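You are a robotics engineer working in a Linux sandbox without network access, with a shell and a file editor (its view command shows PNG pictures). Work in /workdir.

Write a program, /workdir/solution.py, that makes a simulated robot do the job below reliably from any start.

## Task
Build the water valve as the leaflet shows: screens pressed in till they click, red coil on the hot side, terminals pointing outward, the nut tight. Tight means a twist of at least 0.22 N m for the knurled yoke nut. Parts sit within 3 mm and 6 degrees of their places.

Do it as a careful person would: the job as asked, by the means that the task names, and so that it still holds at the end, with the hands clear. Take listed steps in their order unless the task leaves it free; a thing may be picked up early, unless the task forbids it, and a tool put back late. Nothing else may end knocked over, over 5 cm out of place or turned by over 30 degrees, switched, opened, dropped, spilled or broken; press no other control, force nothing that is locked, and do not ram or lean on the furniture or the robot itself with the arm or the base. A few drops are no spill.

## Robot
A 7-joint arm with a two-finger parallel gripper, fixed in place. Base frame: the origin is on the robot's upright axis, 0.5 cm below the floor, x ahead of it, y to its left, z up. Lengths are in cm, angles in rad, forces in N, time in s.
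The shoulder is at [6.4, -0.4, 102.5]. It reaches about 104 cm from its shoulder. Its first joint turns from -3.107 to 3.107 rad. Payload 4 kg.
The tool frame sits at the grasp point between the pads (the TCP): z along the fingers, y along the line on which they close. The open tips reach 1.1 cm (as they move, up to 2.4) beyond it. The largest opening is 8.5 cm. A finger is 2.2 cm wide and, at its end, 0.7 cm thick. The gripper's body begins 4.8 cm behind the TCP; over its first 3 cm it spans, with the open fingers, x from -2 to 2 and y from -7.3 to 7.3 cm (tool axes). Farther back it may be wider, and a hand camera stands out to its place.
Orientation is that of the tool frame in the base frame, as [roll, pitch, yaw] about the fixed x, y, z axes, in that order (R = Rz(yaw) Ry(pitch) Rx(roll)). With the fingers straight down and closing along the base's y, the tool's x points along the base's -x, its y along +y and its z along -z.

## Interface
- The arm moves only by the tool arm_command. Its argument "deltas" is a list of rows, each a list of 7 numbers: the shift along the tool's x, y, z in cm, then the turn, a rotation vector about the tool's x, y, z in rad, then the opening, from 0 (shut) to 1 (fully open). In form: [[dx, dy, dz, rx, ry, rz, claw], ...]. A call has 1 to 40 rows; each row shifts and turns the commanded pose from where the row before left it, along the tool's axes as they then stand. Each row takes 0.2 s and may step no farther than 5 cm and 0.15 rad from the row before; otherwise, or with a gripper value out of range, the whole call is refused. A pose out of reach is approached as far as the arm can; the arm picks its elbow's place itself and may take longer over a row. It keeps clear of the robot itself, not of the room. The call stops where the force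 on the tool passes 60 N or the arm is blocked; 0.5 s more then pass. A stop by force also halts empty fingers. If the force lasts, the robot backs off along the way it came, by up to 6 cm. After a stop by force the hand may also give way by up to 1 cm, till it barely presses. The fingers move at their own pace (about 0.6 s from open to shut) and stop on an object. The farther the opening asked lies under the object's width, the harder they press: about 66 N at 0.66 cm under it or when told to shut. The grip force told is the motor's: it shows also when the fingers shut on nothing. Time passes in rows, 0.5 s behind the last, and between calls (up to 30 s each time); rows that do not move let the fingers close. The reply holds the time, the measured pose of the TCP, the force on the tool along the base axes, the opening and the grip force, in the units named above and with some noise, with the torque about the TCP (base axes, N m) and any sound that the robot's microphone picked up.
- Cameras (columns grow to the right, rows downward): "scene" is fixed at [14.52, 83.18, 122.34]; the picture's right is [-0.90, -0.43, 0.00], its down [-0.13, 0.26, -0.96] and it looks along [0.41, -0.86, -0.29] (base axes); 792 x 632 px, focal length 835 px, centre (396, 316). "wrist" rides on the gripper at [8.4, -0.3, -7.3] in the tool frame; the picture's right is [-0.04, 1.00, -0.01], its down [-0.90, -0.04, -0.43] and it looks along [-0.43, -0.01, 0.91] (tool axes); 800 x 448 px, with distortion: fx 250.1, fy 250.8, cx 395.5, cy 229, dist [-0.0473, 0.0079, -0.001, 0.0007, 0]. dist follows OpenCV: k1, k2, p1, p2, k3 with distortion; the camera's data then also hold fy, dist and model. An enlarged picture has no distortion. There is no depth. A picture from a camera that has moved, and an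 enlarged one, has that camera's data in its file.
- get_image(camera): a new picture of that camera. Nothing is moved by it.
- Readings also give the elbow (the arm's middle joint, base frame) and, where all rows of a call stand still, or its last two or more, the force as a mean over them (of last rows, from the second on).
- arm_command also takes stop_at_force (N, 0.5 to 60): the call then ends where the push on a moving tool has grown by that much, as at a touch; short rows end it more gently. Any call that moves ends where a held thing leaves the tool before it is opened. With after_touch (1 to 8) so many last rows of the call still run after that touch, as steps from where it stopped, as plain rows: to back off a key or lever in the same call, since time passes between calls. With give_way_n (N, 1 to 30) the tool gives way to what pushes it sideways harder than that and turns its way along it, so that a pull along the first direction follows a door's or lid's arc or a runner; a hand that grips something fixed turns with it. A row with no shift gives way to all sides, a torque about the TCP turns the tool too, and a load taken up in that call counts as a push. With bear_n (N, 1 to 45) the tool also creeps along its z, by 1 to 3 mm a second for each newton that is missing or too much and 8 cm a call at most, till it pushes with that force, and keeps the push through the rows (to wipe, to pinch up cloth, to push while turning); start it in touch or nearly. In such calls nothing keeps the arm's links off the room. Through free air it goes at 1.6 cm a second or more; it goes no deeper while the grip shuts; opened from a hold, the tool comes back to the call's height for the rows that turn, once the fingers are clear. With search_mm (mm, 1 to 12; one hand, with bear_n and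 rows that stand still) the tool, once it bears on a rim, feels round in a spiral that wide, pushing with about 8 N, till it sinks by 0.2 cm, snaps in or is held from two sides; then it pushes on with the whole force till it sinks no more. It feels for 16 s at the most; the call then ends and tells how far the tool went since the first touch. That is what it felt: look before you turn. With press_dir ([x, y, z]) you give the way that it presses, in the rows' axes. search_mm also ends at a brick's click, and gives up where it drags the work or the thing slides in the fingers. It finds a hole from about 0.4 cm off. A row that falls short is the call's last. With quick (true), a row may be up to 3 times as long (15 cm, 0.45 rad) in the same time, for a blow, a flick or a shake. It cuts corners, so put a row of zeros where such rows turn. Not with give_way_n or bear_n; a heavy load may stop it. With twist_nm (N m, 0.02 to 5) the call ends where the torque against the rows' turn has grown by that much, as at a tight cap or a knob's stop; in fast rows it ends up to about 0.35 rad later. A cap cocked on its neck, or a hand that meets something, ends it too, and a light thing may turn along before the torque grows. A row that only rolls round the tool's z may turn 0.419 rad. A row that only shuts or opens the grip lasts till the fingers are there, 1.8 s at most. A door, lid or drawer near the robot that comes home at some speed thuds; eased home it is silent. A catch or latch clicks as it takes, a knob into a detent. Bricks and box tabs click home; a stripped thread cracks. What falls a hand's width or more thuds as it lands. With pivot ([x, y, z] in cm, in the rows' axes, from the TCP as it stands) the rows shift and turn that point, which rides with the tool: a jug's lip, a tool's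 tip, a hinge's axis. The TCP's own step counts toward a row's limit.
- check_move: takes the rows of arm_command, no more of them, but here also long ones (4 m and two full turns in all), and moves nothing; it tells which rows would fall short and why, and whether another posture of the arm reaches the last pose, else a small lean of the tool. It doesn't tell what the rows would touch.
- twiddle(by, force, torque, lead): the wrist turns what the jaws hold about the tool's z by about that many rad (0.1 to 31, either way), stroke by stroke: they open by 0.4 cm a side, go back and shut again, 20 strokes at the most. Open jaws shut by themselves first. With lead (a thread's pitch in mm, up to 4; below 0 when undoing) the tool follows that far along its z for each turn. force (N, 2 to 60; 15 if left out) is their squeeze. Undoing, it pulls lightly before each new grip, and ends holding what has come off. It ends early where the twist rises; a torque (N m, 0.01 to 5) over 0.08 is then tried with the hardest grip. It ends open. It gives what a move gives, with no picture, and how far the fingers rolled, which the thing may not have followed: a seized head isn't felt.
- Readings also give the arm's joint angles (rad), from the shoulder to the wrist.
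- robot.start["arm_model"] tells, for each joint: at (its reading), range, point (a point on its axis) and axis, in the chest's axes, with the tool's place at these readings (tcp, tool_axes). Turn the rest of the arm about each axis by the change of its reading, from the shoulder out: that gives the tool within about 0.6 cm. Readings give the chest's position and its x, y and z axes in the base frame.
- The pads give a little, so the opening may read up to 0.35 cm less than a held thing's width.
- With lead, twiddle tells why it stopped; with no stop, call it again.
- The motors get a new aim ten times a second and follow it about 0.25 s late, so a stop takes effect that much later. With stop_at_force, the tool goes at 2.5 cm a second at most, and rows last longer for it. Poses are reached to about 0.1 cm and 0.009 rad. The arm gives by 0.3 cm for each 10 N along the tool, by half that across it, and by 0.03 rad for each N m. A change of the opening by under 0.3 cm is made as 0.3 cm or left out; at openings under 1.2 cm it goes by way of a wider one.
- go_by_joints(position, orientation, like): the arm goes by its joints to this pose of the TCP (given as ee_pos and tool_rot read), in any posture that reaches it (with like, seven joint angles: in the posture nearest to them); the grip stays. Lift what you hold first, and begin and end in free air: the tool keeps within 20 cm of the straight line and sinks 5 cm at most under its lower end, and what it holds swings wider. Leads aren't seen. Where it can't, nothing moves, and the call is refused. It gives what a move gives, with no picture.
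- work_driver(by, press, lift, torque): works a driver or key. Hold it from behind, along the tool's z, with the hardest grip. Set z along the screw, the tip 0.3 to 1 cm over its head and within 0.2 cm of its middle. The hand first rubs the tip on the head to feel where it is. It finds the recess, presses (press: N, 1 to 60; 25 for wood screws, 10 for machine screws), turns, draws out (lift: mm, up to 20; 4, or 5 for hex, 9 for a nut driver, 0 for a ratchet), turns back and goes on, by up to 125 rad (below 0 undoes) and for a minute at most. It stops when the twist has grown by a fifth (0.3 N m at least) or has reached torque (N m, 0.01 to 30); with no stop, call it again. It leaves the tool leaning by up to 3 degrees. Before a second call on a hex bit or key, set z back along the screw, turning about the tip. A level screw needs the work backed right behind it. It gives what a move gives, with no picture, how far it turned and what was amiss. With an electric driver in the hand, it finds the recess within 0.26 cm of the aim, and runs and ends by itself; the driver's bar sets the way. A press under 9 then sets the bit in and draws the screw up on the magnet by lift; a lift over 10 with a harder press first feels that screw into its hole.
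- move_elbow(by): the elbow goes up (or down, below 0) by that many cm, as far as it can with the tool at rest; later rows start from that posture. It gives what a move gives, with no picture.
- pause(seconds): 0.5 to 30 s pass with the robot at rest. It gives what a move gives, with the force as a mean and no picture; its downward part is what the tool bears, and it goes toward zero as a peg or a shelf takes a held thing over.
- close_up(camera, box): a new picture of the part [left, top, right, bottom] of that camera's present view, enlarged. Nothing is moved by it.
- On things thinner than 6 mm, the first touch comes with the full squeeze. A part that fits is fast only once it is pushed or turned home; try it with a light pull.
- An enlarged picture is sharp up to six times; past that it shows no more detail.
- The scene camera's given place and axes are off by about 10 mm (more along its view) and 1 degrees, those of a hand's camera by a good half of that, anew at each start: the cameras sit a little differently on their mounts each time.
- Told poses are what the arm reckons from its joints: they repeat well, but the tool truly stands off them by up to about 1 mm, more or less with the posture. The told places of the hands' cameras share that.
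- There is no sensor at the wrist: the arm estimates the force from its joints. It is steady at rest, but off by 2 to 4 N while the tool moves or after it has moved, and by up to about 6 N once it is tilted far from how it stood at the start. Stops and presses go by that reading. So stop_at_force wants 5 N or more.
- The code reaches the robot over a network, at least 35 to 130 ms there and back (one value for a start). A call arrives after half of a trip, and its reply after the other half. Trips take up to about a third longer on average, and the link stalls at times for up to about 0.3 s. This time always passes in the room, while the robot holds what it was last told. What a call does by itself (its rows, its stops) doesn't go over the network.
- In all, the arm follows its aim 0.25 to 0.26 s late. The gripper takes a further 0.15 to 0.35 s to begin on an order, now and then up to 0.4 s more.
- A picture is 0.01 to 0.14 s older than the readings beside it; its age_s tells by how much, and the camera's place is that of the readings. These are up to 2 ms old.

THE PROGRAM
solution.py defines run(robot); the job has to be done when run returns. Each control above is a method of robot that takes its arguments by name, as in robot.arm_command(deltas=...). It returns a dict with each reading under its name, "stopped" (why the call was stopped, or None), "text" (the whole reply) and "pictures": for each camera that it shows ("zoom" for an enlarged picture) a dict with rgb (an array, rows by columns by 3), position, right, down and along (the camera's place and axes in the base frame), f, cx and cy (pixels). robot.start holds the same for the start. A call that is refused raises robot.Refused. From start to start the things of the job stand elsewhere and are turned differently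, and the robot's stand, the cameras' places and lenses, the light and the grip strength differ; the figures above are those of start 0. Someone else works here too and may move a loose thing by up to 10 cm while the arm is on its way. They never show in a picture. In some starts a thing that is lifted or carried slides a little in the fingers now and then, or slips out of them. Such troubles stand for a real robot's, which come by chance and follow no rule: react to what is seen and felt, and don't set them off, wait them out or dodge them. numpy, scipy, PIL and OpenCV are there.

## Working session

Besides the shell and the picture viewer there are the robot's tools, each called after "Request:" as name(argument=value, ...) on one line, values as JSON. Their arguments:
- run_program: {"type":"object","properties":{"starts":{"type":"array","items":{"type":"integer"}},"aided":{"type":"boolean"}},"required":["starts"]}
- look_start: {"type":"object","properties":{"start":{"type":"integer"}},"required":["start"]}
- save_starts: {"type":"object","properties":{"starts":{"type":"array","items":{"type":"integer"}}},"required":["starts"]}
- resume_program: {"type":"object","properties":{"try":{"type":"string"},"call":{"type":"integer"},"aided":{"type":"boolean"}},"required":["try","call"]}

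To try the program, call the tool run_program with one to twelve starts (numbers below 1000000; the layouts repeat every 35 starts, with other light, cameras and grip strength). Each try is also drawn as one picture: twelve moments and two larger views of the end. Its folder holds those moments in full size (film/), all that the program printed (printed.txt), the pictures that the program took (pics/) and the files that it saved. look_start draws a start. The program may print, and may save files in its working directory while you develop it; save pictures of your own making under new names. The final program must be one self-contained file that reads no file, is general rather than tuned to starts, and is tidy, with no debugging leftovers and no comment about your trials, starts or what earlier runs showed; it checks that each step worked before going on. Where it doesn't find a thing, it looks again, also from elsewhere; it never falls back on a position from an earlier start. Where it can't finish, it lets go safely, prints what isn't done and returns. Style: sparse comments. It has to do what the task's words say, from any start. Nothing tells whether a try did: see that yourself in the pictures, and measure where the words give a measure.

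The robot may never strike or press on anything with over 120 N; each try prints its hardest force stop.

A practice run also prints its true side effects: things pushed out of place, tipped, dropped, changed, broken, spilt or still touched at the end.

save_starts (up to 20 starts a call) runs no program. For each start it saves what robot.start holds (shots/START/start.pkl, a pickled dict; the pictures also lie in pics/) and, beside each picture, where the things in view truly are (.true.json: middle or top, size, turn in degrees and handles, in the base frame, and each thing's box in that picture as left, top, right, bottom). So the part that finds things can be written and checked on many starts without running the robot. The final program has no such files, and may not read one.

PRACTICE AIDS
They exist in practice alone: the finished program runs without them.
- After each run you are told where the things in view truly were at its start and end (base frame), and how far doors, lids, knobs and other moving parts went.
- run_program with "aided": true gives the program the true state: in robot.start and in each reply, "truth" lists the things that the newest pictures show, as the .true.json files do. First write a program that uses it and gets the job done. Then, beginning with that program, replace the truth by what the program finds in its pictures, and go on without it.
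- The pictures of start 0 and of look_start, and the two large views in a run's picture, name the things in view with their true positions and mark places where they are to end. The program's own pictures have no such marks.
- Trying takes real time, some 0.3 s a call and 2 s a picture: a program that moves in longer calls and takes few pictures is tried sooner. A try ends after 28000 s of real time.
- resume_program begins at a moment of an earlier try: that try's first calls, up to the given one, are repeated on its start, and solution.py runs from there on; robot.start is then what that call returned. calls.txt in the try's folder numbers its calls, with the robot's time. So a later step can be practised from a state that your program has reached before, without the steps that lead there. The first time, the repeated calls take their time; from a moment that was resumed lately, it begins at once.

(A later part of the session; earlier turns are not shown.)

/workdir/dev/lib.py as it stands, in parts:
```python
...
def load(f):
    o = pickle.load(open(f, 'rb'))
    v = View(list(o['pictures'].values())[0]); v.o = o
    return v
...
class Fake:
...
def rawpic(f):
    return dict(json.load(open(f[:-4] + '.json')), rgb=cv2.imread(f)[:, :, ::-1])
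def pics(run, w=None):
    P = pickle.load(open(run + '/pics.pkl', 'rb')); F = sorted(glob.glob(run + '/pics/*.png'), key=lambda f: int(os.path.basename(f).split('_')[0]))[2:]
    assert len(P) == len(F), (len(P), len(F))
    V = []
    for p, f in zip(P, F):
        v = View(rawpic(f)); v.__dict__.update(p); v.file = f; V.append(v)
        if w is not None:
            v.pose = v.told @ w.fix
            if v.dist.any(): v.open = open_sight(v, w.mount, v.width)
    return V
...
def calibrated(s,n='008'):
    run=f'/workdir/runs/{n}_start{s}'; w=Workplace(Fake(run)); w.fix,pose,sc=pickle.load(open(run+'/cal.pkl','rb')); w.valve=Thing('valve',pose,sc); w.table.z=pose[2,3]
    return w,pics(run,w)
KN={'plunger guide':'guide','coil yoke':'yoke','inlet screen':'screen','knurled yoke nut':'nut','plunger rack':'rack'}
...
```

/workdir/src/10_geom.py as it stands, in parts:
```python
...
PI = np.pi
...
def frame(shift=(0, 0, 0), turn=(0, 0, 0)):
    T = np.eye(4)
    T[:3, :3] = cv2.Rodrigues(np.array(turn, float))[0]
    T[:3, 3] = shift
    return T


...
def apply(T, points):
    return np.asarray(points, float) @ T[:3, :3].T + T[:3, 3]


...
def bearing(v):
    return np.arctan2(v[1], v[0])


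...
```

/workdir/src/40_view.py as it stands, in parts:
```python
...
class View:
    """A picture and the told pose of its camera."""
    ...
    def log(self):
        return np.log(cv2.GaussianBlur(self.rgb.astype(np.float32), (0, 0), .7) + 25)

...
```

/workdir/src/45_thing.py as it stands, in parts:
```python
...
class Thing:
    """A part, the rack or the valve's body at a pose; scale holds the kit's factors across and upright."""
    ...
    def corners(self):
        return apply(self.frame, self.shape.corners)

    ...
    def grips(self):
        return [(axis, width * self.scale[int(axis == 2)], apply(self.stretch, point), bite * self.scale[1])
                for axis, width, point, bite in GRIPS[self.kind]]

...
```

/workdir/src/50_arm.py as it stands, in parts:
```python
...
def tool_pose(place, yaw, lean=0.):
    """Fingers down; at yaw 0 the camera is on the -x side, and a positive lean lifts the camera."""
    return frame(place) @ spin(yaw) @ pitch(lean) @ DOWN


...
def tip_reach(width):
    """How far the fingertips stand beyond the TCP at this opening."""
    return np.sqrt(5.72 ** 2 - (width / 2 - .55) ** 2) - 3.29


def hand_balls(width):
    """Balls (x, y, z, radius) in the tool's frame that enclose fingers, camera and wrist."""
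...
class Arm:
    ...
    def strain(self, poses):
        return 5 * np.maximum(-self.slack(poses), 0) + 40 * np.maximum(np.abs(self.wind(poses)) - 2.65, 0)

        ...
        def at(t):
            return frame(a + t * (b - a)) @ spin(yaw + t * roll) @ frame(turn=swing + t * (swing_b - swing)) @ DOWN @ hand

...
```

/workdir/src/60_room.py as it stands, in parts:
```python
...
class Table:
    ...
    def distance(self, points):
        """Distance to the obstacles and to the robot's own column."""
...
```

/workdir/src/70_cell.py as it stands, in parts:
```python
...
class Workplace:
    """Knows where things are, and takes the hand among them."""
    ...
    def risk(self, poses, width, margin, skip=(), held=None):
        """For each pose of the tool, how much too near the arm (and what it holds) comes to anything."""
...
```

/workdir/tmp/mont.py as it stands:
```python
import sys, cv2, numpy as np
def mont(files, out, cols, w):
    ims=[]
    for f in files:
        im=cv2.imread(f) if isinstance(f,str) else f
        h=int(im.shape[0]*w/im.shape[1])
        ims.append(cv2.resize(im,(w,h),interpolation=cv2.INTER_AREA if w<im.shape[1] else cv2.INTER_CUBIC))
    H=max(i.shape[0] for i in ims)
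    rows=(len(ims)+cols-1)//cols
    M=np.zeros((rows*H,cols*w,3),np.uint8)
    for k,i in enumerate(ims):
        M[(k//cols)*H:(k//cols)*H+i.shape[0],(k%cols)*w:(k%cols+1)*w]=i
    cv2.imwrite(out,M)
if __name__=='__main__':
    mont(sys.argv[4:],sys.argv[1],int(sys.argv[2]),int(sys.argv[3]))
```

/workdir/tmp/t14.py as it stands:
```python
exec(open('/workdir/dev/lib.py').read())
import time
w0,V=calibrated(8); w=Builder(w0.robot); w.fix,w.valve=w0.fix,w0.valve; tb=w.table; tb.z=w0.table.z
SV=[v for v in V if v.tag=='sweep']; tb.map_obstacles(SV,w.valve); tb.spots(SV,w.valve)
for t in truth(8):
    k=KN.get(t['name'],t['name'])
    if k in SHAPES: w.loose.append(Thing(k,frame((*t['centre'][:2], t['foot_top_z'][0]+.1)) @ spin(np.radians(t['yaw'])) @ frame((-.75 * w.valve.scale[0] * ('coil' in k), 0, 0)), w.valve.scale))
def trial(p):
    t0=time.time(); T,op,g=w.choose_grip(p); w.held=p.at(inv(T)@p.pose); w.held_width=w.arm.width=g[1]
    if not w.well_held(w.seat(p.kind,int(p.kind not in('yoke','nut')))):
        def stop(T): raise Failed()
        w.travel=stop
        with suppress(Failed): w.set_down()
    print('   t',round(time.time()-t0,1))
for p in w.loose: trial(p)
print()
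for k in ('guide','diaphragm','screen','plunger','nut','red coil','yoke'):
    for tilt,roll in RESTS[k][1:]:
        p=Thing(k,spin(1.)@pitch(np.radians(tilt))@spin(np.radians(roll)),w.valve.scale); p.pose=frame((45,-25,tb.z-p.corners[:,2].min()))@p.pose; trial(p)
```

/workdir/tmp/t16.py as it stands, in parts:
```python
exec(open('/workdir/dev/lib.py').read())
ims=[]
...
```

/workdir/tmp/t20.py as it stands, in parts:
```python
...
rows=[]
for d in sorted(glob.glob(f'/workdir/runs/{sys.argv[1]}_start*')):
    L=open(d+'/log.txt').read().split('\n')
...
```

View /workdir/tmp/m.jpg

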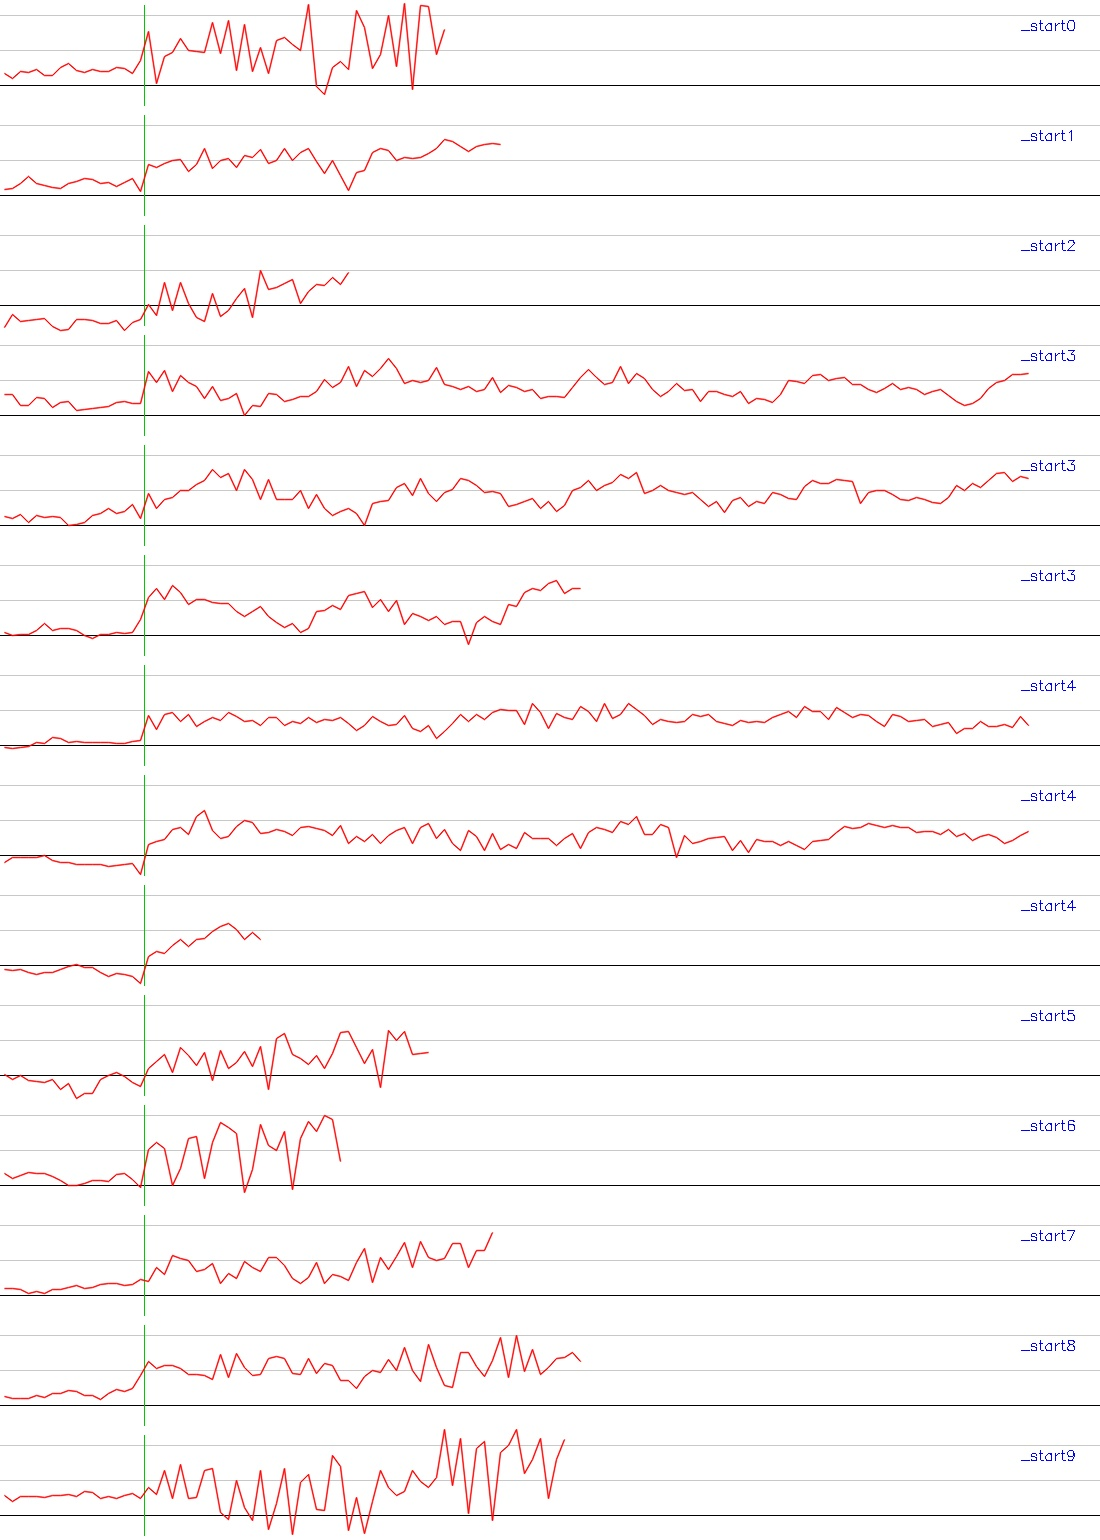

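```bash
cd /workdir && cat > tmp/t21.py <<'E'
import pickle,sys,re
for s in range(10):
    d=f'/workdir/runs/014_start{s}'; P=pickle.load(open(d+'/pics.pkl','rb')); L=open(d+'/log.txt').read().split('\n')
    first=[int(l.split()[1]) for l in L if ' twiddle ' in l][0]
    ev=[]; last=None
    for l in L:
        if l.startswith('#') and int(l.split()[1])>=first:
            if ' PIC ' in l:
                t=[t for t in P[int(l.split()[3])]['truth'] or [] if 'nut' in t['name']]
                if t and (t[0]['yaw'],t[0]['centre'][2])!=last: last=(t[0]['yaw'],t[0]['centre'][2]); ev.append(last)
            elif 'twiddle' in l: ev.append('tw'+l.split('rolled: ')[1].split()[0])
            else: g=l.split(' w ')[1].split()[:2]
        elif l.startswith('TWIST'): ev.append(f'STEP {round(int(l.split()[2])*1.432)}deg {g}')
    print(s,*ev[4:])
E
python3 tmp/t21.py; sed -n '667,759p' runs/014_start3/log.txt | grep -v "^#\|^guess" | cut -c1-150;  sed -n '901,1000p' runs/014_start4/log.txt | grep -v "PIC\|^guess" | tail -32 | cut -c1-220
```

```text
0 tw1.798 (101.0, 92.1) STEP 54deg ['2.88', '65.9'] (61.0, 92.1)
1 STEP 64deg ['2.56', '38.9'] (-1.0, 78.6)
2 tw3.508 (-65.0, 84.6) STEP 37deg ['2.53', '74.2'] (-100.0, 84.6)
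3 tw11.205 (-73.0, 91.2) STEP 159deg ['2.96', '37.1'] (-114.0, 91.1) tw1.536 (-117.0, 91.1) STEP 159deg ['3.0', '36.3'] (-138.0, 91.1) tw0.017 STEP 79deg ['3.0', '36.3'] (-149.0, 91.1)
4 tw2.059 (-18.0, 74.8) STEP 159deg ['2.59', '31.2'] (-86.0, 74.8) tw0.0 STEP 159deg ['2.56', '31.6'] (-121.0, 74.8) tw0.017 STEP 21deg ['2.64', '31.9'] (-124.0, 74.8)
5 tw3.822 (118.0, 86.5) STEP 52deg ['2.68', '85.9'] (73.0, 86.5)
6 tw5.934 (-32.0, 82.8) STEP 36deg ['3.12', '56.6'] (-66.0, 82.8)
7 tw7.33 (-14.0, 89.4) STEP 63deg ['3.13', '30.7'] (-62.0, 89.4)
8 tw9.599 (-110.0, 82.9) STEP 79deg ['2.92', '52.1'] (-162.0, 82.9)
9 STEP 76deg ['2.96', '94.0'] (164.0, 84.5)
MISHAP the nut does not get tight
===== ('nut', 0) the nut does not get tight
===== ('nut', 0) None
SURVEY [rack0:0.88@[48.  21.8 82.1]]
MISHAP the nut was not found
===== ('nut', 0) the nut was not found
seated? ('yoke', 0) 0.79 [0.01  0.035 0.017]
seated? ('nut', 0) 0.83 [ 0.    -0.013  0.05 ]
seated? ('nut', 0) 0.83 [-0.001 -0.01   0.061]
seated? ('nut', 0) 0.81 [-0.001  0.004  0.108]
seated? ('nut', 0) 0.24 [ 0.    -0.011  0.726]
seated? ('nut', 0) 0.26 [ 0.002 -0.017  1.038]
# 719 arm_com 30  1281.3 [73.74, 7.5, 83.91] F [2.1, 0.0, -0.5] Tz -0.15 w 5.52 0.1 q7 1.688 el 120
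# 721 arm_com 15  1285.1 [73.79, 7.54, 83.91] F [1.0, 0.4, -1.5] Tz -0.13 w 5.52 0.0 q7 -0.119 el 121
close nut0:0.67@[73.7  7.6 74.9] -> [nut0:0.70@[73.8  7.6 74.9], nut0:0.70@[73.8  7.6 74.9], nut91:0.30@[73.8  6.4 74.7]] nut1:0.70@[73.8  7.6 74.9]
grip nut0:0.70@[73.8  7.6 74.9] cost 0.0 0.0 w 2.654745342303571 z [ 0.  0. -1.] x [0.994 0.112 0.   ]
# 723 arm_com 2  1288.2 [73.75, 7.54, 81.58] F [0.8, 0.4, -1.8] Tz -0.11 w 4.32 0.0 q7 -0.124 el 120
# 724 arm_com 15 {'stop_at_force': 8} 1291.7 [73.74, 7.53, 77.44] F [1.3, 1.3, -1.3] Tz -0.11 w 4.32 0.0 q7 -0.131 el 118
# 725 arm_com 2  1292.7 [73.85, 7.6, 77.58] F [1.0, -0.2, -1.0] Tz -0.08 w 4.32 0.0 q7 -0.131 el 118
# 726 arm_com 2  1293.6 [73.76, 7.58, 77.5] F [2.1, 0.2, -3.8] Tz -0.08 w 4.32 0.0 q7 -0.133 el 118
# 727 arm_com 2  1295.5 [73.76, 7.56, 77.51] F [1.3, -0.4, -2.0] Tz -0.09 w 2.64 30.6 q7 -0.131 el 118
grasp nut 2.64 2.65 30.6
# 728 arm_com 6  1297.2 [73.77, 7.56, 77.52] F [12.0, 0.6, -17.5] Tz -0.14 w 2.64 31.3 q7 -0.129 el 118
# 729 arm_com 4  1299.1 [73.79, 7.56, 77.52] F [3.6, 0.9, -6.0] Tz 0.07 w 2.64 30.8 q7 -0.117 el 118 stops so far: 1 stopped in row 4: the arm was blocked; the commanded pose is now the measured one
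well held? 0.1 -0.15
# 730 arm_com 18  1303.1 [73.67, 7.58, 82.81] F [0.7, -1.0, -1.7] Tz -0.15 w 2.08 0.0 q7 1.257 el 119 stops so far: 1 stopped in row 15: the held thing left the tool; the commanded pose is now the measured one
MISHAP stopped in row 15: the held thing left the tool; the commanded pose is now the measured one
===== ('nut', 0) stopped in row 15: the held thing left the tool; the commanded pose is now the measured one
# 731 arm_com 3  1304.2 [73.68, 7.58, 82.83] F [2.1, -1.7, -2.4] Tz -0.2 w 2.08 0.0 q7 1.255 el 119 stops so far: 1
# 732 arm_com 2  1305.6 [73.68, 7.58, 82.83] F [2.2, -1.7, -2.4] Tz -0.2 w 3.08 0.1 q7 1.255 el 119 stops so far: 1
# 733 arm_com 6  1307.5 [73.67, 7.61, 87.3] F [1.2, -1.1, -3.3] Tz -0.18 w 3.08 0.1 q7 1.279 el 121 stops so far: 1
# 734 arm_com 3  1308.8 [73.72, 7.59, 84.85] F [2.5, 0.6, -0.3] Tz -0.1 w 5.47 0.0 q7 1.059 el 120 stops so far: 1
# 736 arm_com 11  1311.8 [73.7, 7.62, 84.87] F [-0.1, -0.3, -3.3] Tz -0.06 w 5.47 0.0 q7 2.311 el 119 stops so far: 1
seated? ('yoke', 0) 0.81 [ 0.004 -0.007  0.035]
# 738 arm_com 11  1314.8 [73.68, 7.6, 85.8] F [1.8, 0.7, -1.5] Tz -0.03 w 5.47 0.0 q7 1.072 el 121 stops so far: 1
# 740 arm_com 11  1317.8 [73.72, 7.6, 85.77] F [2.3, 0.0, -1.6] Tz -0.12 w 5.47 0.1 q7 2.309 el 120 stops so far: 1
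seated? ('nut', 0) 0.86 [ 0.047 -0.043  0.114]
seated? ('nut', 0) 0.85 [ 0.045 -0.039  0.131]
seated? ('nut', 0) 0.85 [ 0.043 -0.027  0.187]
seated? ('nut', 0) 0.46 [-0.04   0.03   0.527]
seated? ('nut', 0) 0.29 [ 0.005 -0.016  1.023]
# 742 arm_com 11  1321.0 [73.73, 7.68, 81.54] F [1.5, 1.0, -0.3] Tz -0.15 w 3.89 0.1 q7 1.021 el 119 stops so far: 1
# 743 arm_com 12 {'stop_at_force': 8} 1323.9 [73.77, 7.66, 77.62] F [2.6, 0.7, -0.9] Tz -0.15 w 3.89 0.0 q7 1.014 el 118 stops so far: 1
# 744 twiddle 0 {'by': 25, 'force': 20, 'torque': 0.5, 'lead': 1.25} 1335.4 [73.81, 7.6, 77.66] F [-0.3, 0.9, -1.3] Tz -0.14 w 3.92 0.1 q7 0.993 el 118 stops so far: 1 fingers rolled: 0.0 strokes: 2 stopped: the twist at
```

```bash
cd /workdir && sed -n '259,266p;312,317p' runs/014_start4/log.txt | cut -c1-250; sed -n '370,392p' runs/014_start4/log.txt | cut -c1-250; echo; sed -n '430,436p;463,468p;496,500p;527,541p' runs/014_start8/log.txt | cut -c1-250
```

```text
# 195 arm_com 15  309.2 [62.82, 23.43, 76.67] F [2.7, -1.8, -3.5] Tz -0.05 w 5.56 0.0 q7 -0.052 el 125
# 196 PIC 73 close_up plunger
close plunger0:0.88@[62.9 23.4 67.6] -> [plunger0:0.64@[62.9 23.4 67.6], plunger90:0.72@[63.2 22.  66.6], plunger0:0.23@[63.  22.1 67.6]] plunger89:0.72@[63.2 22.  66.6]
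grip plunger90:0.72@[63.2 22.  66.6] cost 15.16 8.04 w 0.6257614021144132 z [-0.267  0.165 -0.95 ] x [ 0.918  0.342 -0.199]
# 197 arm_com 4  312.9 [65.02, 20.84, 72.94] F [1.0, 1.8, -4.4] Tz 0.07 w 2.23 0.0 q7 0.094 el 115
# 198 arm_com 15 {'stop_at_force': 8} 315.7 [64.35, 21.36, 70.69] F [2.4, 0.7, -2.2] Tz 0.1 w 2.28 0.0 q7 0.094 el 114 stopped in row 11: the force on the tool changed by as much as was asked; the commanded pose now lies on the row's line, as far alo
# 199 arm_com 7 {'stop_at_force': 8} 317.1 [64.35, 21.34, 70.66] F [2.1, 1.1, -1.3] Tz 0.1 w 2.28 0.1 q7 0.098 el 114 stopped in row 4: the force on the tool changed by as much as was asked; the commanded pose now lies on the row's line, as far along
MISHAP the fingers met something beside the plunger
close plunger0:0.83@[62.9 23.4 67.5] -> [plunger0:0.65@[62.9 23.4 67.6], plunger90:0.65@[63.2 22.  66.6], plunger0:0.23@[63.1 22.1 67.5]] plunger95:0.46@[63.3 22.  66.6]
grip plunger90:0.65@[63.2 22.  66.6] cost 14.91 8.06 w 0.6257614021144132 z [-0.267  0.165 -0.95 ] x [ 0.918  0.343 -0.199]
# 237 arm_com 4  371.1 [65.04, 20.95, 72.95] F [0.6, -0.3, -2.5] Tz 0.01 w 2.21 0.1 q7 0.035 el 114
# 238 arm_com 15 {'stop_at_force': 8} 374.0 [64.38, 21.4, 70.67] F [0.9, 0.4, -2.7] Tz 0.08 w 2.21 0.1 q7 0.033 el 113 stopped in row 12: the force on the tool changed by as much as was asked; the commanded pose now lies on the row's line, as far alo
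# 239 arm_com 7 {'stop_at_force': 8} 375.4 [64.47, 21.42, 70.62] F [2.6, -1.1, -3.0] Tz 0.02 w 2.21 0.0 q7 0.035 el 113 stopped in row 4: the force on the tool changed by as much as was asked; the commanded pose now lies on the row's line, as far alo
MISHAP the fingers met something beside the plunger
# 281 arm_com 4  432.2 [62.95, 23.39, 75.93] F [0.6, -1.4, -2.1] Tz -0.02 w 0.65 30.4 q7 -0.25 el 124
well held? -0.14 -0.15
# 282 arm_com 12  435.3 [73.47, 10.44, 76.43] F [0.7, 0.4, -3.2] Tz -0.18 w 0.65 30.5 q7 1.396 el 116
# 283 PIC 108 close_up plunger
in hand 0.68 [0.068 0.01  0.046] [-0.003  0.004  0.   ]
SLID? 0.74 [-0.175  0.018  0.377] [-0.005  0.034 -0.   ]
well held? -0.12 -0.15
# 284 arm_com 5 {'stop_at_force': 8} 437.7 [73.37, 10.78, 75.1] F [1.2, -2.2, -3.6] Tz -0.03 w 0.65 30.2 q7 1.368 el 115
# 285 arm_com 2  438.9 [73.4, 10.75, 75.29] F [1.2, -0.8, -2.6] Tz -0.08 w 0.65 30.3 q7 1.37 el 115
# 286 arm_com 2  439.8 [73.4, 10.77, 75.18] F [1.9, -0.9, -2.4] Tz -0.03 w 0.65 30.4 q7 1.37 el 115
# 287 arm_com 13 {'stop_at_force': 7} 442.4 [73.43, 10.74, 74.54] F [0.3, 0.6, -0.4] Tz -0.01 w 0.65 30.4 q7 1.37 el 115 stopped in row 10: the force on the tool changed by as much as was asked; the commanded pose now lies on the row's line, as far a
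lowered 0 [0.056 0.003 0.609] [ 0.3  0.6 -0.4]
# 288 arm_com 9 {'stop_at_force': 7} 444.3 [73.43, 10.72, 74.54] F [1.3, -0.5, -0.7] Tz -0.03 w 0.65 30.8 q7 1.367 el 115 stopped in row 7: the force on the tool changed by as much as was asked; the commanded pose now lies on the row's line, as far a
lowered 1 [ 0.056 -0.017  0.609] [ 1.3 -0.5 -0.7]
# 289 arm_com 3 {'bear_n': 9, 'search_mm': 3, 'press_dir': [0.029995500202495216, -0.0004071631068090758, 0.9995499508207715]} 451.0 [73.43, 10.44, 73.65] F [1.1, -0.9, 0.1] Tz -0.05 w 0.65 30.5 q7 1.372 el 115 the tool went since the first touch: [-
# 290 arm_com 2 {'stop_at_force': 7} 451.9 [73.43, 10.45, 73.65] F [0.9, -1.1, -0.6] Tz -0.06 w 0.65 30.3 q7 1.372 el 115
lowered 2 [ 0.     0.01  -0.281] [ 0.9 -1.1 -0.6]
# 291 arm_com 2  453.3 [73.43, 10.44, 73.65] F [0.8, -1.3, -1.2] Tz -0.05 w 1.6 0.1 q7 1.372 el 115
# 292 arm_com 6  455.1 [73.4, 10.62, 78.16] F [0.6, -1.7, -3.8] Tz -0.06 w 1.6 0.0 q7 1.384 el 117
# 293 PIC 109 close_up plunger
seated? ('plunger', 1) 0.67 [-0.028 -0.012  0.   ]
===== ('plunger', -1) None
grip plunger0:0.80@[61.4 27.3 67.5] cost 0.14 0.0 w 0.6257614021144132 z [ 0.  0. -1.] x [0.897 0.442 0.   ]

# 314 PIC 91 close_up red coil
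close red coil0:0.90@[55.3 -4.5 75. ] -> [red coil0:0.88@[55.2 -4.6 75.5]] red coil1:0.89@[55.1 -4.6 75.5]
grip red coil0:0.88@[55.2 -4.6 75.5] cost 11.47 5.08 w 4.784811082259739 z [ 0.13  -0.429 -0.894] x [-0.022  0.9   -0.435]
# 315 arm_com 19  584.9 [53.58, -1.53, 80.23] F [3.4, 0.1, 0.3] Tz -0.09 w 5.51 0.0 q7 0.609 el 134
# 316 arm_com 15 {'stop_at_force': 8} 588.3 [53.92, -2.74, 77.41] F [1.2, 1.5, -2.1] Tz -0.02 w 5.47 0.1 q7 0.564 el 132 stopped in row 14: the force on the tool changed by as much as was asked; the commanded pose now lies on the row's line, as far a
# 317 arm_com 4 {'stop_at_force': 8} 589.5 [54.03, -2.72, 77.42] F [1.2, 1.9, -1.4] Tz -0.08 w 5.51 0.0 q7 0.562 el 132 stopped in row 3: the force on the tool changed by as much as was asked; the commanded pose now lies on the row's line, as far alo
MISHAP the fingers met something beside the red coil
close red coil0:0.88@[55.2 -4.6 75.5] -> [red coil0:0.86@[55.2 -4.6 75.4]] red coil1:0.86@[55.1 -4.6 75.4]
grip red coil0:0.86@[55.2 -4.6 75.4] cost 11.74 5.08 w 4.784811082259739 z [ 0.131 -0.429 -0.894] x [-0.023  0.9   -0.435]
# 337 arm_com 8  649.2 [53.53, -1.45, 80.36] F [3.3, 0.3, -1.8] Tz -0.2 w 5.51 0.1 q7 0.641 el 134
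# 338 arm_com 15 {'stop_at_force': 8} 652.5 [53.94, -2.71, 77.35] F [1.1, -0.9, -4.5] Tz -0.09 w 5.47 0.0 q7 0.602 el 132 stopped in row 13: the force on the tool changed by as much as was asked; the commanded pose now lies on the row's line, as far 
# 339 arm_com 4 {'stop_at_force': 8} 653.8 [54.0, -2.74, 77.34] F [1.5, 1.5, -2.9] Tz -0.17 w 5.51 0.1 q7 0.597 el 132 stopped in row 3: the force on the tool changed by as much as was asked; the commanded pose now lies on the row's line, as far alon
MISHAP the fingers met something beside the red coil
grip red coil0:0.86@[55.2 -4.6 75.5] cost 11.75 5.08 w 4.784811082259739 z [ 0.131 -0.428 -0.894] x [-0.025  0.9   -0.435]
# 359 arm_com 8  713.8 [53.55, -1.55, 80.32] F [3.0, -2.8, -1.1] Tz -0.02 w 5.51 0.1 q7 0.675 el 134
# 360 arm_com 15 {'stop_at_force': 8} 717.1 [53.86, -2.75, 77.46] F [1.5, 1.0, -2.4] Tz -0.07 w 5.47 0.0 q7 0.642 el 132 stopped in row 13: the force on the tool changed by as much as was asked; the commanded pose now lies on the row's line, as far a
# 361 arm_com 5 {'stop_at_force': 8} 718.7 [54.27, -3.04, 76.93] F [0.0, 5.1, 0.6] Tz 0.22 w 5.58 0.3 q7 0.625 el 132
MISHAP the fingers met something beside the red coil
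close red coil0:0.86@[55.2 -4.6 75.5] -> [red coil0:0.85@[55.1 -4.6 75.4]] red coil0:0.86@[55.1 -4.6 75.4]
grip red coil0:0.85@[55.1 -4.6 75.4] cost 11.59 5.08 w 4.784811082259739 z [ 0.131 -0.428 -0.894] x [-0.024  0.9   -0.435]
# 381 arm_com 8  779.0 [53.53, -1.53, 80.26] F [2.8, -0.4, -1.5] Tz 0.06 w 5.51 0.1 q7 0.71 el 134
# 382 arm_com 15 {'stop_at_force': 8} 782.4 [53.92, -2.71, 77.39] F [1.1, 1.9, -2.8] Tz 0.0 w 5.47 0.1 q7 0.674 el 132 stopped in row 14: the force on the tool changed by as much as was asked; the commanded pose now lies on the row's line, as far alo
# 383 arm_com 5 {'stop_at_force': 8} 784.0 [54.21, -3.04, 76.75] F [1.3, 3.2, -1.6] Tz 0.22 w 5.51 0.0 q7 0.674 el 132
# 384 arm_com 2  785.0 [54.16, -3.07, 76.72] F [1.9, 4.7, -1.9] Tz 0.26 w 5.51 0.4 q7 0.674 el 132
# 385 arm_com 2  786.0 [54.14, -3.08, 76.7] F [2.2, 6.2, -2.4] Tz 0.26 w 5.51 0.9 q7 0.674 el 132
# 386 arm_com 2  787.1 [54.15, -3.09, 76.69] F [2.2, 7.9, -2.0] Tz 0.32 w 5.58 0.8 q7 0.674 el 132
# 387 arm_com 2  788.1 [54.15, -3.1, 76.69] F [1.9, 9.4, -1.9] Tz 0.38 w 5.58 1.4 q7 0.674 el 132
# 388 arm_com 2  790.0 [54.23, -3.11, 76.74] F [4.3, 9.9, -3.0] Tz 0.34 w 4.93 49.8 q7 0.682 el 132
grasp red coil 4.93 4.78 49.8
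# 389 arm_com 6  791.9 [53.7, -4.0, 78.11] F [-1.3, 3.2, -3.9] Tz -0.2 w 4.93 49.7 q7 0.705 el 133
# 390 arm_com 4  793.3 [54.03, -4.08, 82.36] F [1.7, -0.6, -1.6] Tz -0.06 w 4.93 50.0 q7 0.791 el 135
well held? 110.03 0.15
SET DOWN red coil0:0.00@[ 46. -24.  75.] -4.04 [ 0.    -0.428 -0.904] [ 0.     0.904 -0.428]
```

```bash
cd /workdir && cat > tmp/t22.py <<'E'
exec(open('/workdir/dev/lib.py').read())
# true in-hand offsets versus the estimate
for d in sorted(glob.glob(f'/workdir/runs/{sys.argv[1]}_start*')):
    s=int(d.split('start')[1]); run=d; w=Workplace(Fake(run)); w.fix,pose,sc=pickle.load(open(run+'/cal.pkl','rb'))
    P=pickle.load(open(run+'/pics.pkl','rb')); F=sorted(glob.glob(run+'/pics/*.png'),key=lambda f:int(os.path.basename(f).split('_')[0]))[2:]
    L=open(d+'/log.txt').read().split('\n')
    for i,l in enumerate(L):
        if l.startswith('in hand'):
            k=int(L[i-1].split()[3]); p=P[k]; v=View(rawpic(F[k])); tool=v.told@inv(w.told_mount)
            t=Thing(p['held'][0],p['held'][1],sc); m=apply(t.frame,(t.shape.corners.min(0)+t.shape.corners.max(0))/2)
            c=[q for q in p['truth'] if KN.get(q['name'],q['name'])==t.kind and norm(apply(inv(tool),q['centre'])-m)<3]
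            off=apply(inv(tool),c[0]['centre'])-m if c else np.ones(3)*9
            if (norm(off)>.2 and c) or (c and abs(c[0]['tilt']-np.degrees(t.at(tool@t.pose).tilt))>2) or L[i+1].startswith('SLID'):
                print(s,k,t.kind[:6],'TRUE',off.round(2) if c else '-',c[0]['tilt'] if c else '',round(np.degrees(t.at(tool@t.pose).tilt)),'|',l.split()[2],L[i+1][6:].replace('  ',' ') if L[i+1].startswith('SLID') else '')
E
python3 tmp/t22.py 014
```

```text
0 81 diaphr TRUE [-0.05 -0.04 -0.06] 0 0 | 0.53 0.68 [-0.037 -0.006 -0.017] [-0.  -0.001 0.  ]
0 85 diaphr TRUE [-0.09 -0.04  0.01] 1 0 | 0.71 0.78 [-0.007 -0.  -0.012] [-0.  -0.081 0.  ]
1 66 diaphr TRUE [-0.12 -0.07  0.08] 8 0 | 0.62 0.72 [ 0.119 0.004 -0.09 ] [-0.  -0.157 0.  ]
1 69 diaphr TRUE [-0.02 -0.01  0.07] 1 0 | 0.51 0.68 [-0.064 0.004 -0.04 ] [ 0.   0.001 -0.  ]
1 73 diaphr TRUE [-0.17  0.01  0.1 ] 2 0 | 0.6 0.77 [-0.214 0.002 0.17 ] [-0.   0.107 -0.  ]
2 64 diaphr TRUE -  0 | 0.53 0.68 [ 0.017 -0.004 -0.001] [0.  0.002 0.  ]
2 68 diaphr TRUE [ 0.19 -0.09  0.01] 1 0 | 0.49 0.68 [ 0.035 -0.   0.01 ] [-0.   0.001 -0.  ]
2 84 guide TRUE [ 0.06 -0.08 -0.18] 0 0 | 0.92 
3 67 diaphr TRUE [ 0.04 -0.01 -0.02] 0 0 | 0.53 0.68 [-0.012 0.006 0.002] [ 0.  -0.001 0.  ]
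3 71 diaphr TRUE [-0.06  0.01  0.1 ] 1 0 | 0.52 0.68 [-0.015 0.012 -0.017] [ 0.   0.001 -0.  ]
4 58 screen TRUE [-0.07  0.03  0.21] 0 0 | 0.88 
4 66 diaphr TRUE [-0.01  0.05  0.16] 2 0 | 0.48 0.68 [0.043 0.001 0.018] [-0.   0.001 0.  ]
4 70 diaphr TRUE [ 0.3  -0.01  0.15] 3 0 | 0.52 0.71 [-0.033 -0.018 0.515] [0.  0.323 0.  ]
4 108 plunge TRUE [-0.01  0.02  0.14] 2 0 | 0.68 0.74 [-0.175 0.018 0.377] [-0.005 0.034 -0.  ]
4 126 red co TRUE [0.03 0.11 0.22] 2 0 | 0.66 0.85 [ 0.007 -0.018 0.327] [-0.  -0.021 -0.  ]
5 59 screen TRUE [0.08 0.05 0.06] 0 0 | 0.71 0.76 [-0.115 -0.006 0.208] [ 0.  -0.005 0.  ]
5 63 screen TRUE [ 0.08 -0.07  0.24] 0 0 | 0.91 
5 67 diaphr TRUE [-0.14  0.05  0.11] 1 0 | 0.58 0.68 [-0.042 0.  -0.041] [-0.   0.002 0.  ]
5 71 diaphr TRUE [ 0.04 -0.04  0.21] 0 0 | 0.57 0.74 [-0.115 -0.   0.384] [-0.   0.122 -0.  ]
6 68 diaphr TRUE [-0.04  0.02  0.02] 0 0 | 0.45 0.68 [-0.049 0.002 -0.025] [-0. -0. 0.]
6 72 diaphr TRUE [ 0.02 -0.02  0.11] 0 0 | 0.54 0.68 [-0.043 0.002 -0.047] [0.  0.002 0.  ]
7 65 diaphr TRUE [ 0.09 -0.04  0.03] 2 0 | 0.57 0.72 [-0.243 0.011 0.351] [-0.   0.163 -0.  ]
7 69 diaphr TRUE [-0.09 -0.06  0.03] 1 0 | 0.5 0.68 [-0.055 0.014 -0.02 ] [-0.001 -0.002 0.  ]
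8 68 diaphr TRUE [-0.01 -0.   -0.1 ] 1 0 | 0.44 0.68 [-0.078 -0.005 -0.05 ] [-0. 0. 0.]
8 72 diaphr TRUE [-0.02  0.02  0.  ] 0 0 | 0.35 0.68 [-0.028 -0.002 -0.019] [-0.001 -0.   0.  ]
8 88 guide TRUE [-0.01  0.06 -0.19] 0 0 | 0.87 
9 68 diaphr TRUE [ 0.07 -0.07  0.08] 0 0 | 0.56 0.68 [-0.008 -0.014 0.011] [-0.  -0.001 -0.  ]
9 74 diaphr TRUE [-0.01 -0.03  0.  ] 1 0 | 0.41 0.74 [-0.303 -0.003 0.466] [0.  0.356 0.  ]
```

```bash
cd /workdir && cat > tmp/t15.py <<'E'
exec(open('/workdir/tmp/t14.py').read().split('def trial')[0])
p=[p for p in w.loose if p.kind=='red coil'][0]
axis,width,point,bite=p.grips[0]
yaw=bearing(p.pose[:,1])+PI/2
for y in (yaw,yaw+PI):
  for lean in (0,.2,.45,-.3):
    T=tool_pose(apply(p.pose,point),y,lean)@frame((0,0,bite-tip_reach(width)))
    b=hand_balls(width+.8); P=apply(T,b[:,:3]); r=b[:,3]-w.valve.distance(P)
    print(round(y,2),lean,'valve',r.max().round(2), b[r.argmax()], 'risk', w.risk([T],width+.8,.12,skip=[p]), 'strain', w.arm.strain(T).round(1), 'tab', (w.table.distance(P)-b[:,3]).min().round(1), P[(w.table.distance(P)-b[:,3]).argmin()])
H=np.load('runs/014_start8/H.npy'); I=np.argwhere(H>0); Q=I*.8+tb.corner; k=norm(Q-(58,-3),axis=1)<12; print(np.c_[Q[k],H[tuple(I[k].T)]][:10])
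E
python3 tmp/t15.py
```

```text
0.03 0 valve -0.85 [-0.7    2.211  1.873  0.4  ] risk [1.117] strain 14.6 tab -0.4 [54.316 -2.387 75.369]
0.03 0.2 valve -0.7 [-0.7    2.211  1.873  0.4  ] risk [1.119] strain 15.8 tab -0.4 [54.27  -2.389 75.514]
0.03 0.45 valve -0.27 [ 0.    -3.381 -3.027  1.6  ] risk [1.119] strain 16.3 tab -0.4 [54.254 -2.389 75.704]
0.03 -0.3 valve -0.64 [ 0.7   -2.211  1.873  0.4  ] risk [1.121] strain 10.4 tab -0.4 [54.201 -2.391 75.94 ]
3.18 0 valve -0.75 [ 9.   0.  -8.8  3.2] risk [1.117] strain 0.0 tab -0.4 [54.316 -2.387 75.369]
3.18 0.2 valve -0.71 [-0.7    2.211  1.873  0.4  ] risk [1.12] strain 0.0 tab -0.4 [54.232 -2.39  76.02 ]
3.18 0.45 valve -0.55 [-0.7    2.211  1.873  0.4  ] risk [1.122] strain 35.9 tab -0.4 [54.17  -2.392 75.815]
3.18 -0.3 valve 0.79 [ 9.   0.  -8.8  3.2] risk [1.119] strain 0.0 tab -0.4 [54.258 -2.389 75.59 ]
[[53.6  -6.41  3.2 ]
 [53.6  -5.61  3.2 ]
 [53.6  -4.81  3.2 ]
 [54.4  -3.21  3.2 ]]
```

```bash
cd /workdir && cat > tmp/t23.py <<'E'
import glob,sys,re,numpy as np
for d in sorted(glob.glob(f'/workdir/runs/{sys.argv[1]}_start*')):
    L=open(d+'/log.txt').read().split('\n')
    for i,l in enumerate(L):
        if l.startswith('====='): st=l[6:24]
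        if l.startswith(('in hand','SLID')): ih=l[:44]
        if 'search_mm' in l:
            nxt=[x for x in L[i:i+25] if x.startswith('seated')]
            print(d[-7:],st,'|',ih,'|',l.split('first touch:')[1][:75] if 'first touch' in l else l[-80:],'|',nxt[0].split(')')[1] if nxt else '')
E
python3 tmp/t23.py 014; grep -n "snap" runs/014_start[0178]/log.txt | sed 's/.press_dir[^}]*//; s/F \[.*el//' | cut -c1-170
```

```text
_start0 ('screen', 1) None | in hand 0.93 [-0.039  0.003 -0.002] [ 0.  0. |  [-0.13, -0.1, -0.47] stopped in row 3: it sank and bears again, or is held |  0.91 [ 0.016 -0.005 -0.003]
_start0 ('screen', -1) Non | in hand 0.9 [-0.001  0.005  0.013] [0. 0. 0. |  [0.06, 0.01, -0.44] stopped in row 3: it sank and bears again, or is held  |  0.92 [-0.024 -0.015 -0.006]
_start1 ('screen', -1) Non | in hand 0.94 [-0.041 -0.007 -0.029] [ 0.     |  [-0.11, 0.05, -0.42] stopped in row 3: it sank and bears again, or is held |  0.94 [-0.022  0.055  0.008]
_start4 ('plunger', 1) Non | SLID? 0.74 [-0.175  0.018  0.377] [-0.005  0 |  [-0.05, -0.3, -0.89] stopped in row 3: it sank and bears again, or is held |  0.67 [-0.028 -0.012  0.   ]
_start6 ('screen', -1) Non | in hand 0.91 [-0.048  0.006 -0.01 ] [ 0.     |  [-0.01, 0.0, -0.5] stopped in row 3: it sank and bears again, or is held f |  0.94 [0.009 0.033 0.003]
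_start7 ('screen', -1) Non | in hand 0.91 [-0.039  0.007  0.003] [ 0.001  |  [-0.06, 0.04, -0.62] heard: snap stopped in row 3: it sank and bears again |  0.93 [-0.045  0.061  0.005]
_start7 ('plunger', 1) Non | in hand 0.81 [-0.051 -0.002 -0.048] [ 0.004  |  [0.08, -0.25, 0.0] |  0.83 [ 0.055 -0.031  0.011]
_start7 ('plunger', -1) No | in hand 0.82 [-0.033  0.011 -0.036] [0.001 0 |  [-0.06, -0.05, -0.81] stopped in row 3: it sank and bears again, or is hel |  0.88 [-0.003 -0.013  0.   ]
_start8 ('screen', 1) None | in hand 0.89 [-0.068 -0.002 -0.048] [-0.     |  [-0.1, -0.13, -0.47] stopped in row 3: it sank and bears again, or is held |  0.93 [-0.036 -0.03   0.002]
_start9 ('diaphragm', -1)  | SLID? 0.74 [-0.303 -0.003  0.466] [0.    0.3 |  [-0.06, 0.09, -0.55] stopped in row 3: it sank and bears again, or is held |  0.91 [-0.013  0.016  0.003]
runs/014_start0/log.txt:211:# 171 arm_com 6 {'bear_n': 45, } 265.2 [58.23, 3.52, 90.94]  134 heard: snap
runs/014_start0/log.txt:255:# 203 arm_com 6 {'bear_n': 45, } 330.2 [57.62, -2.71, 90.97]  137 heard: snap
runs/014_start1/log.txt:153:# 123 arm_com 6 {'bear_n': 25, } 179.6 [59.79, -2.96, 77.65]  129 heard: snap
runs/014_start1/log.txt:191:# 149 arm_com 6 {'bear_n': 15, } 229.3 [59.25, -8.54, 77.68]  130 heard: snap
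runs/014_start7/log.txt:156:# 126 arm_com 6 {'bear_n': 35, } 194.1 [45.53, 20.35, 88.07]  139 heard: snap
runs/014_start7/log.txt:187:# 146 arm_com 3 {'bear_n': 9, 'search_mm': 3, } 235.9 [50.54, 15.59, 88.15] d from two sides; the commanded pose is now the measured one
runs/014_start8/log.txt:168:# 135 arm_com 6 {'bear_n': 45, } 217.0 [59.31, 1.06, 81.58]  132 heard: snap
runs/014_start8/log.txt:207:# 163 arm_com 6 {'bear_n': 45, } 268.8 [58.81, -5.38, 81.59]  132 heard: snap
```

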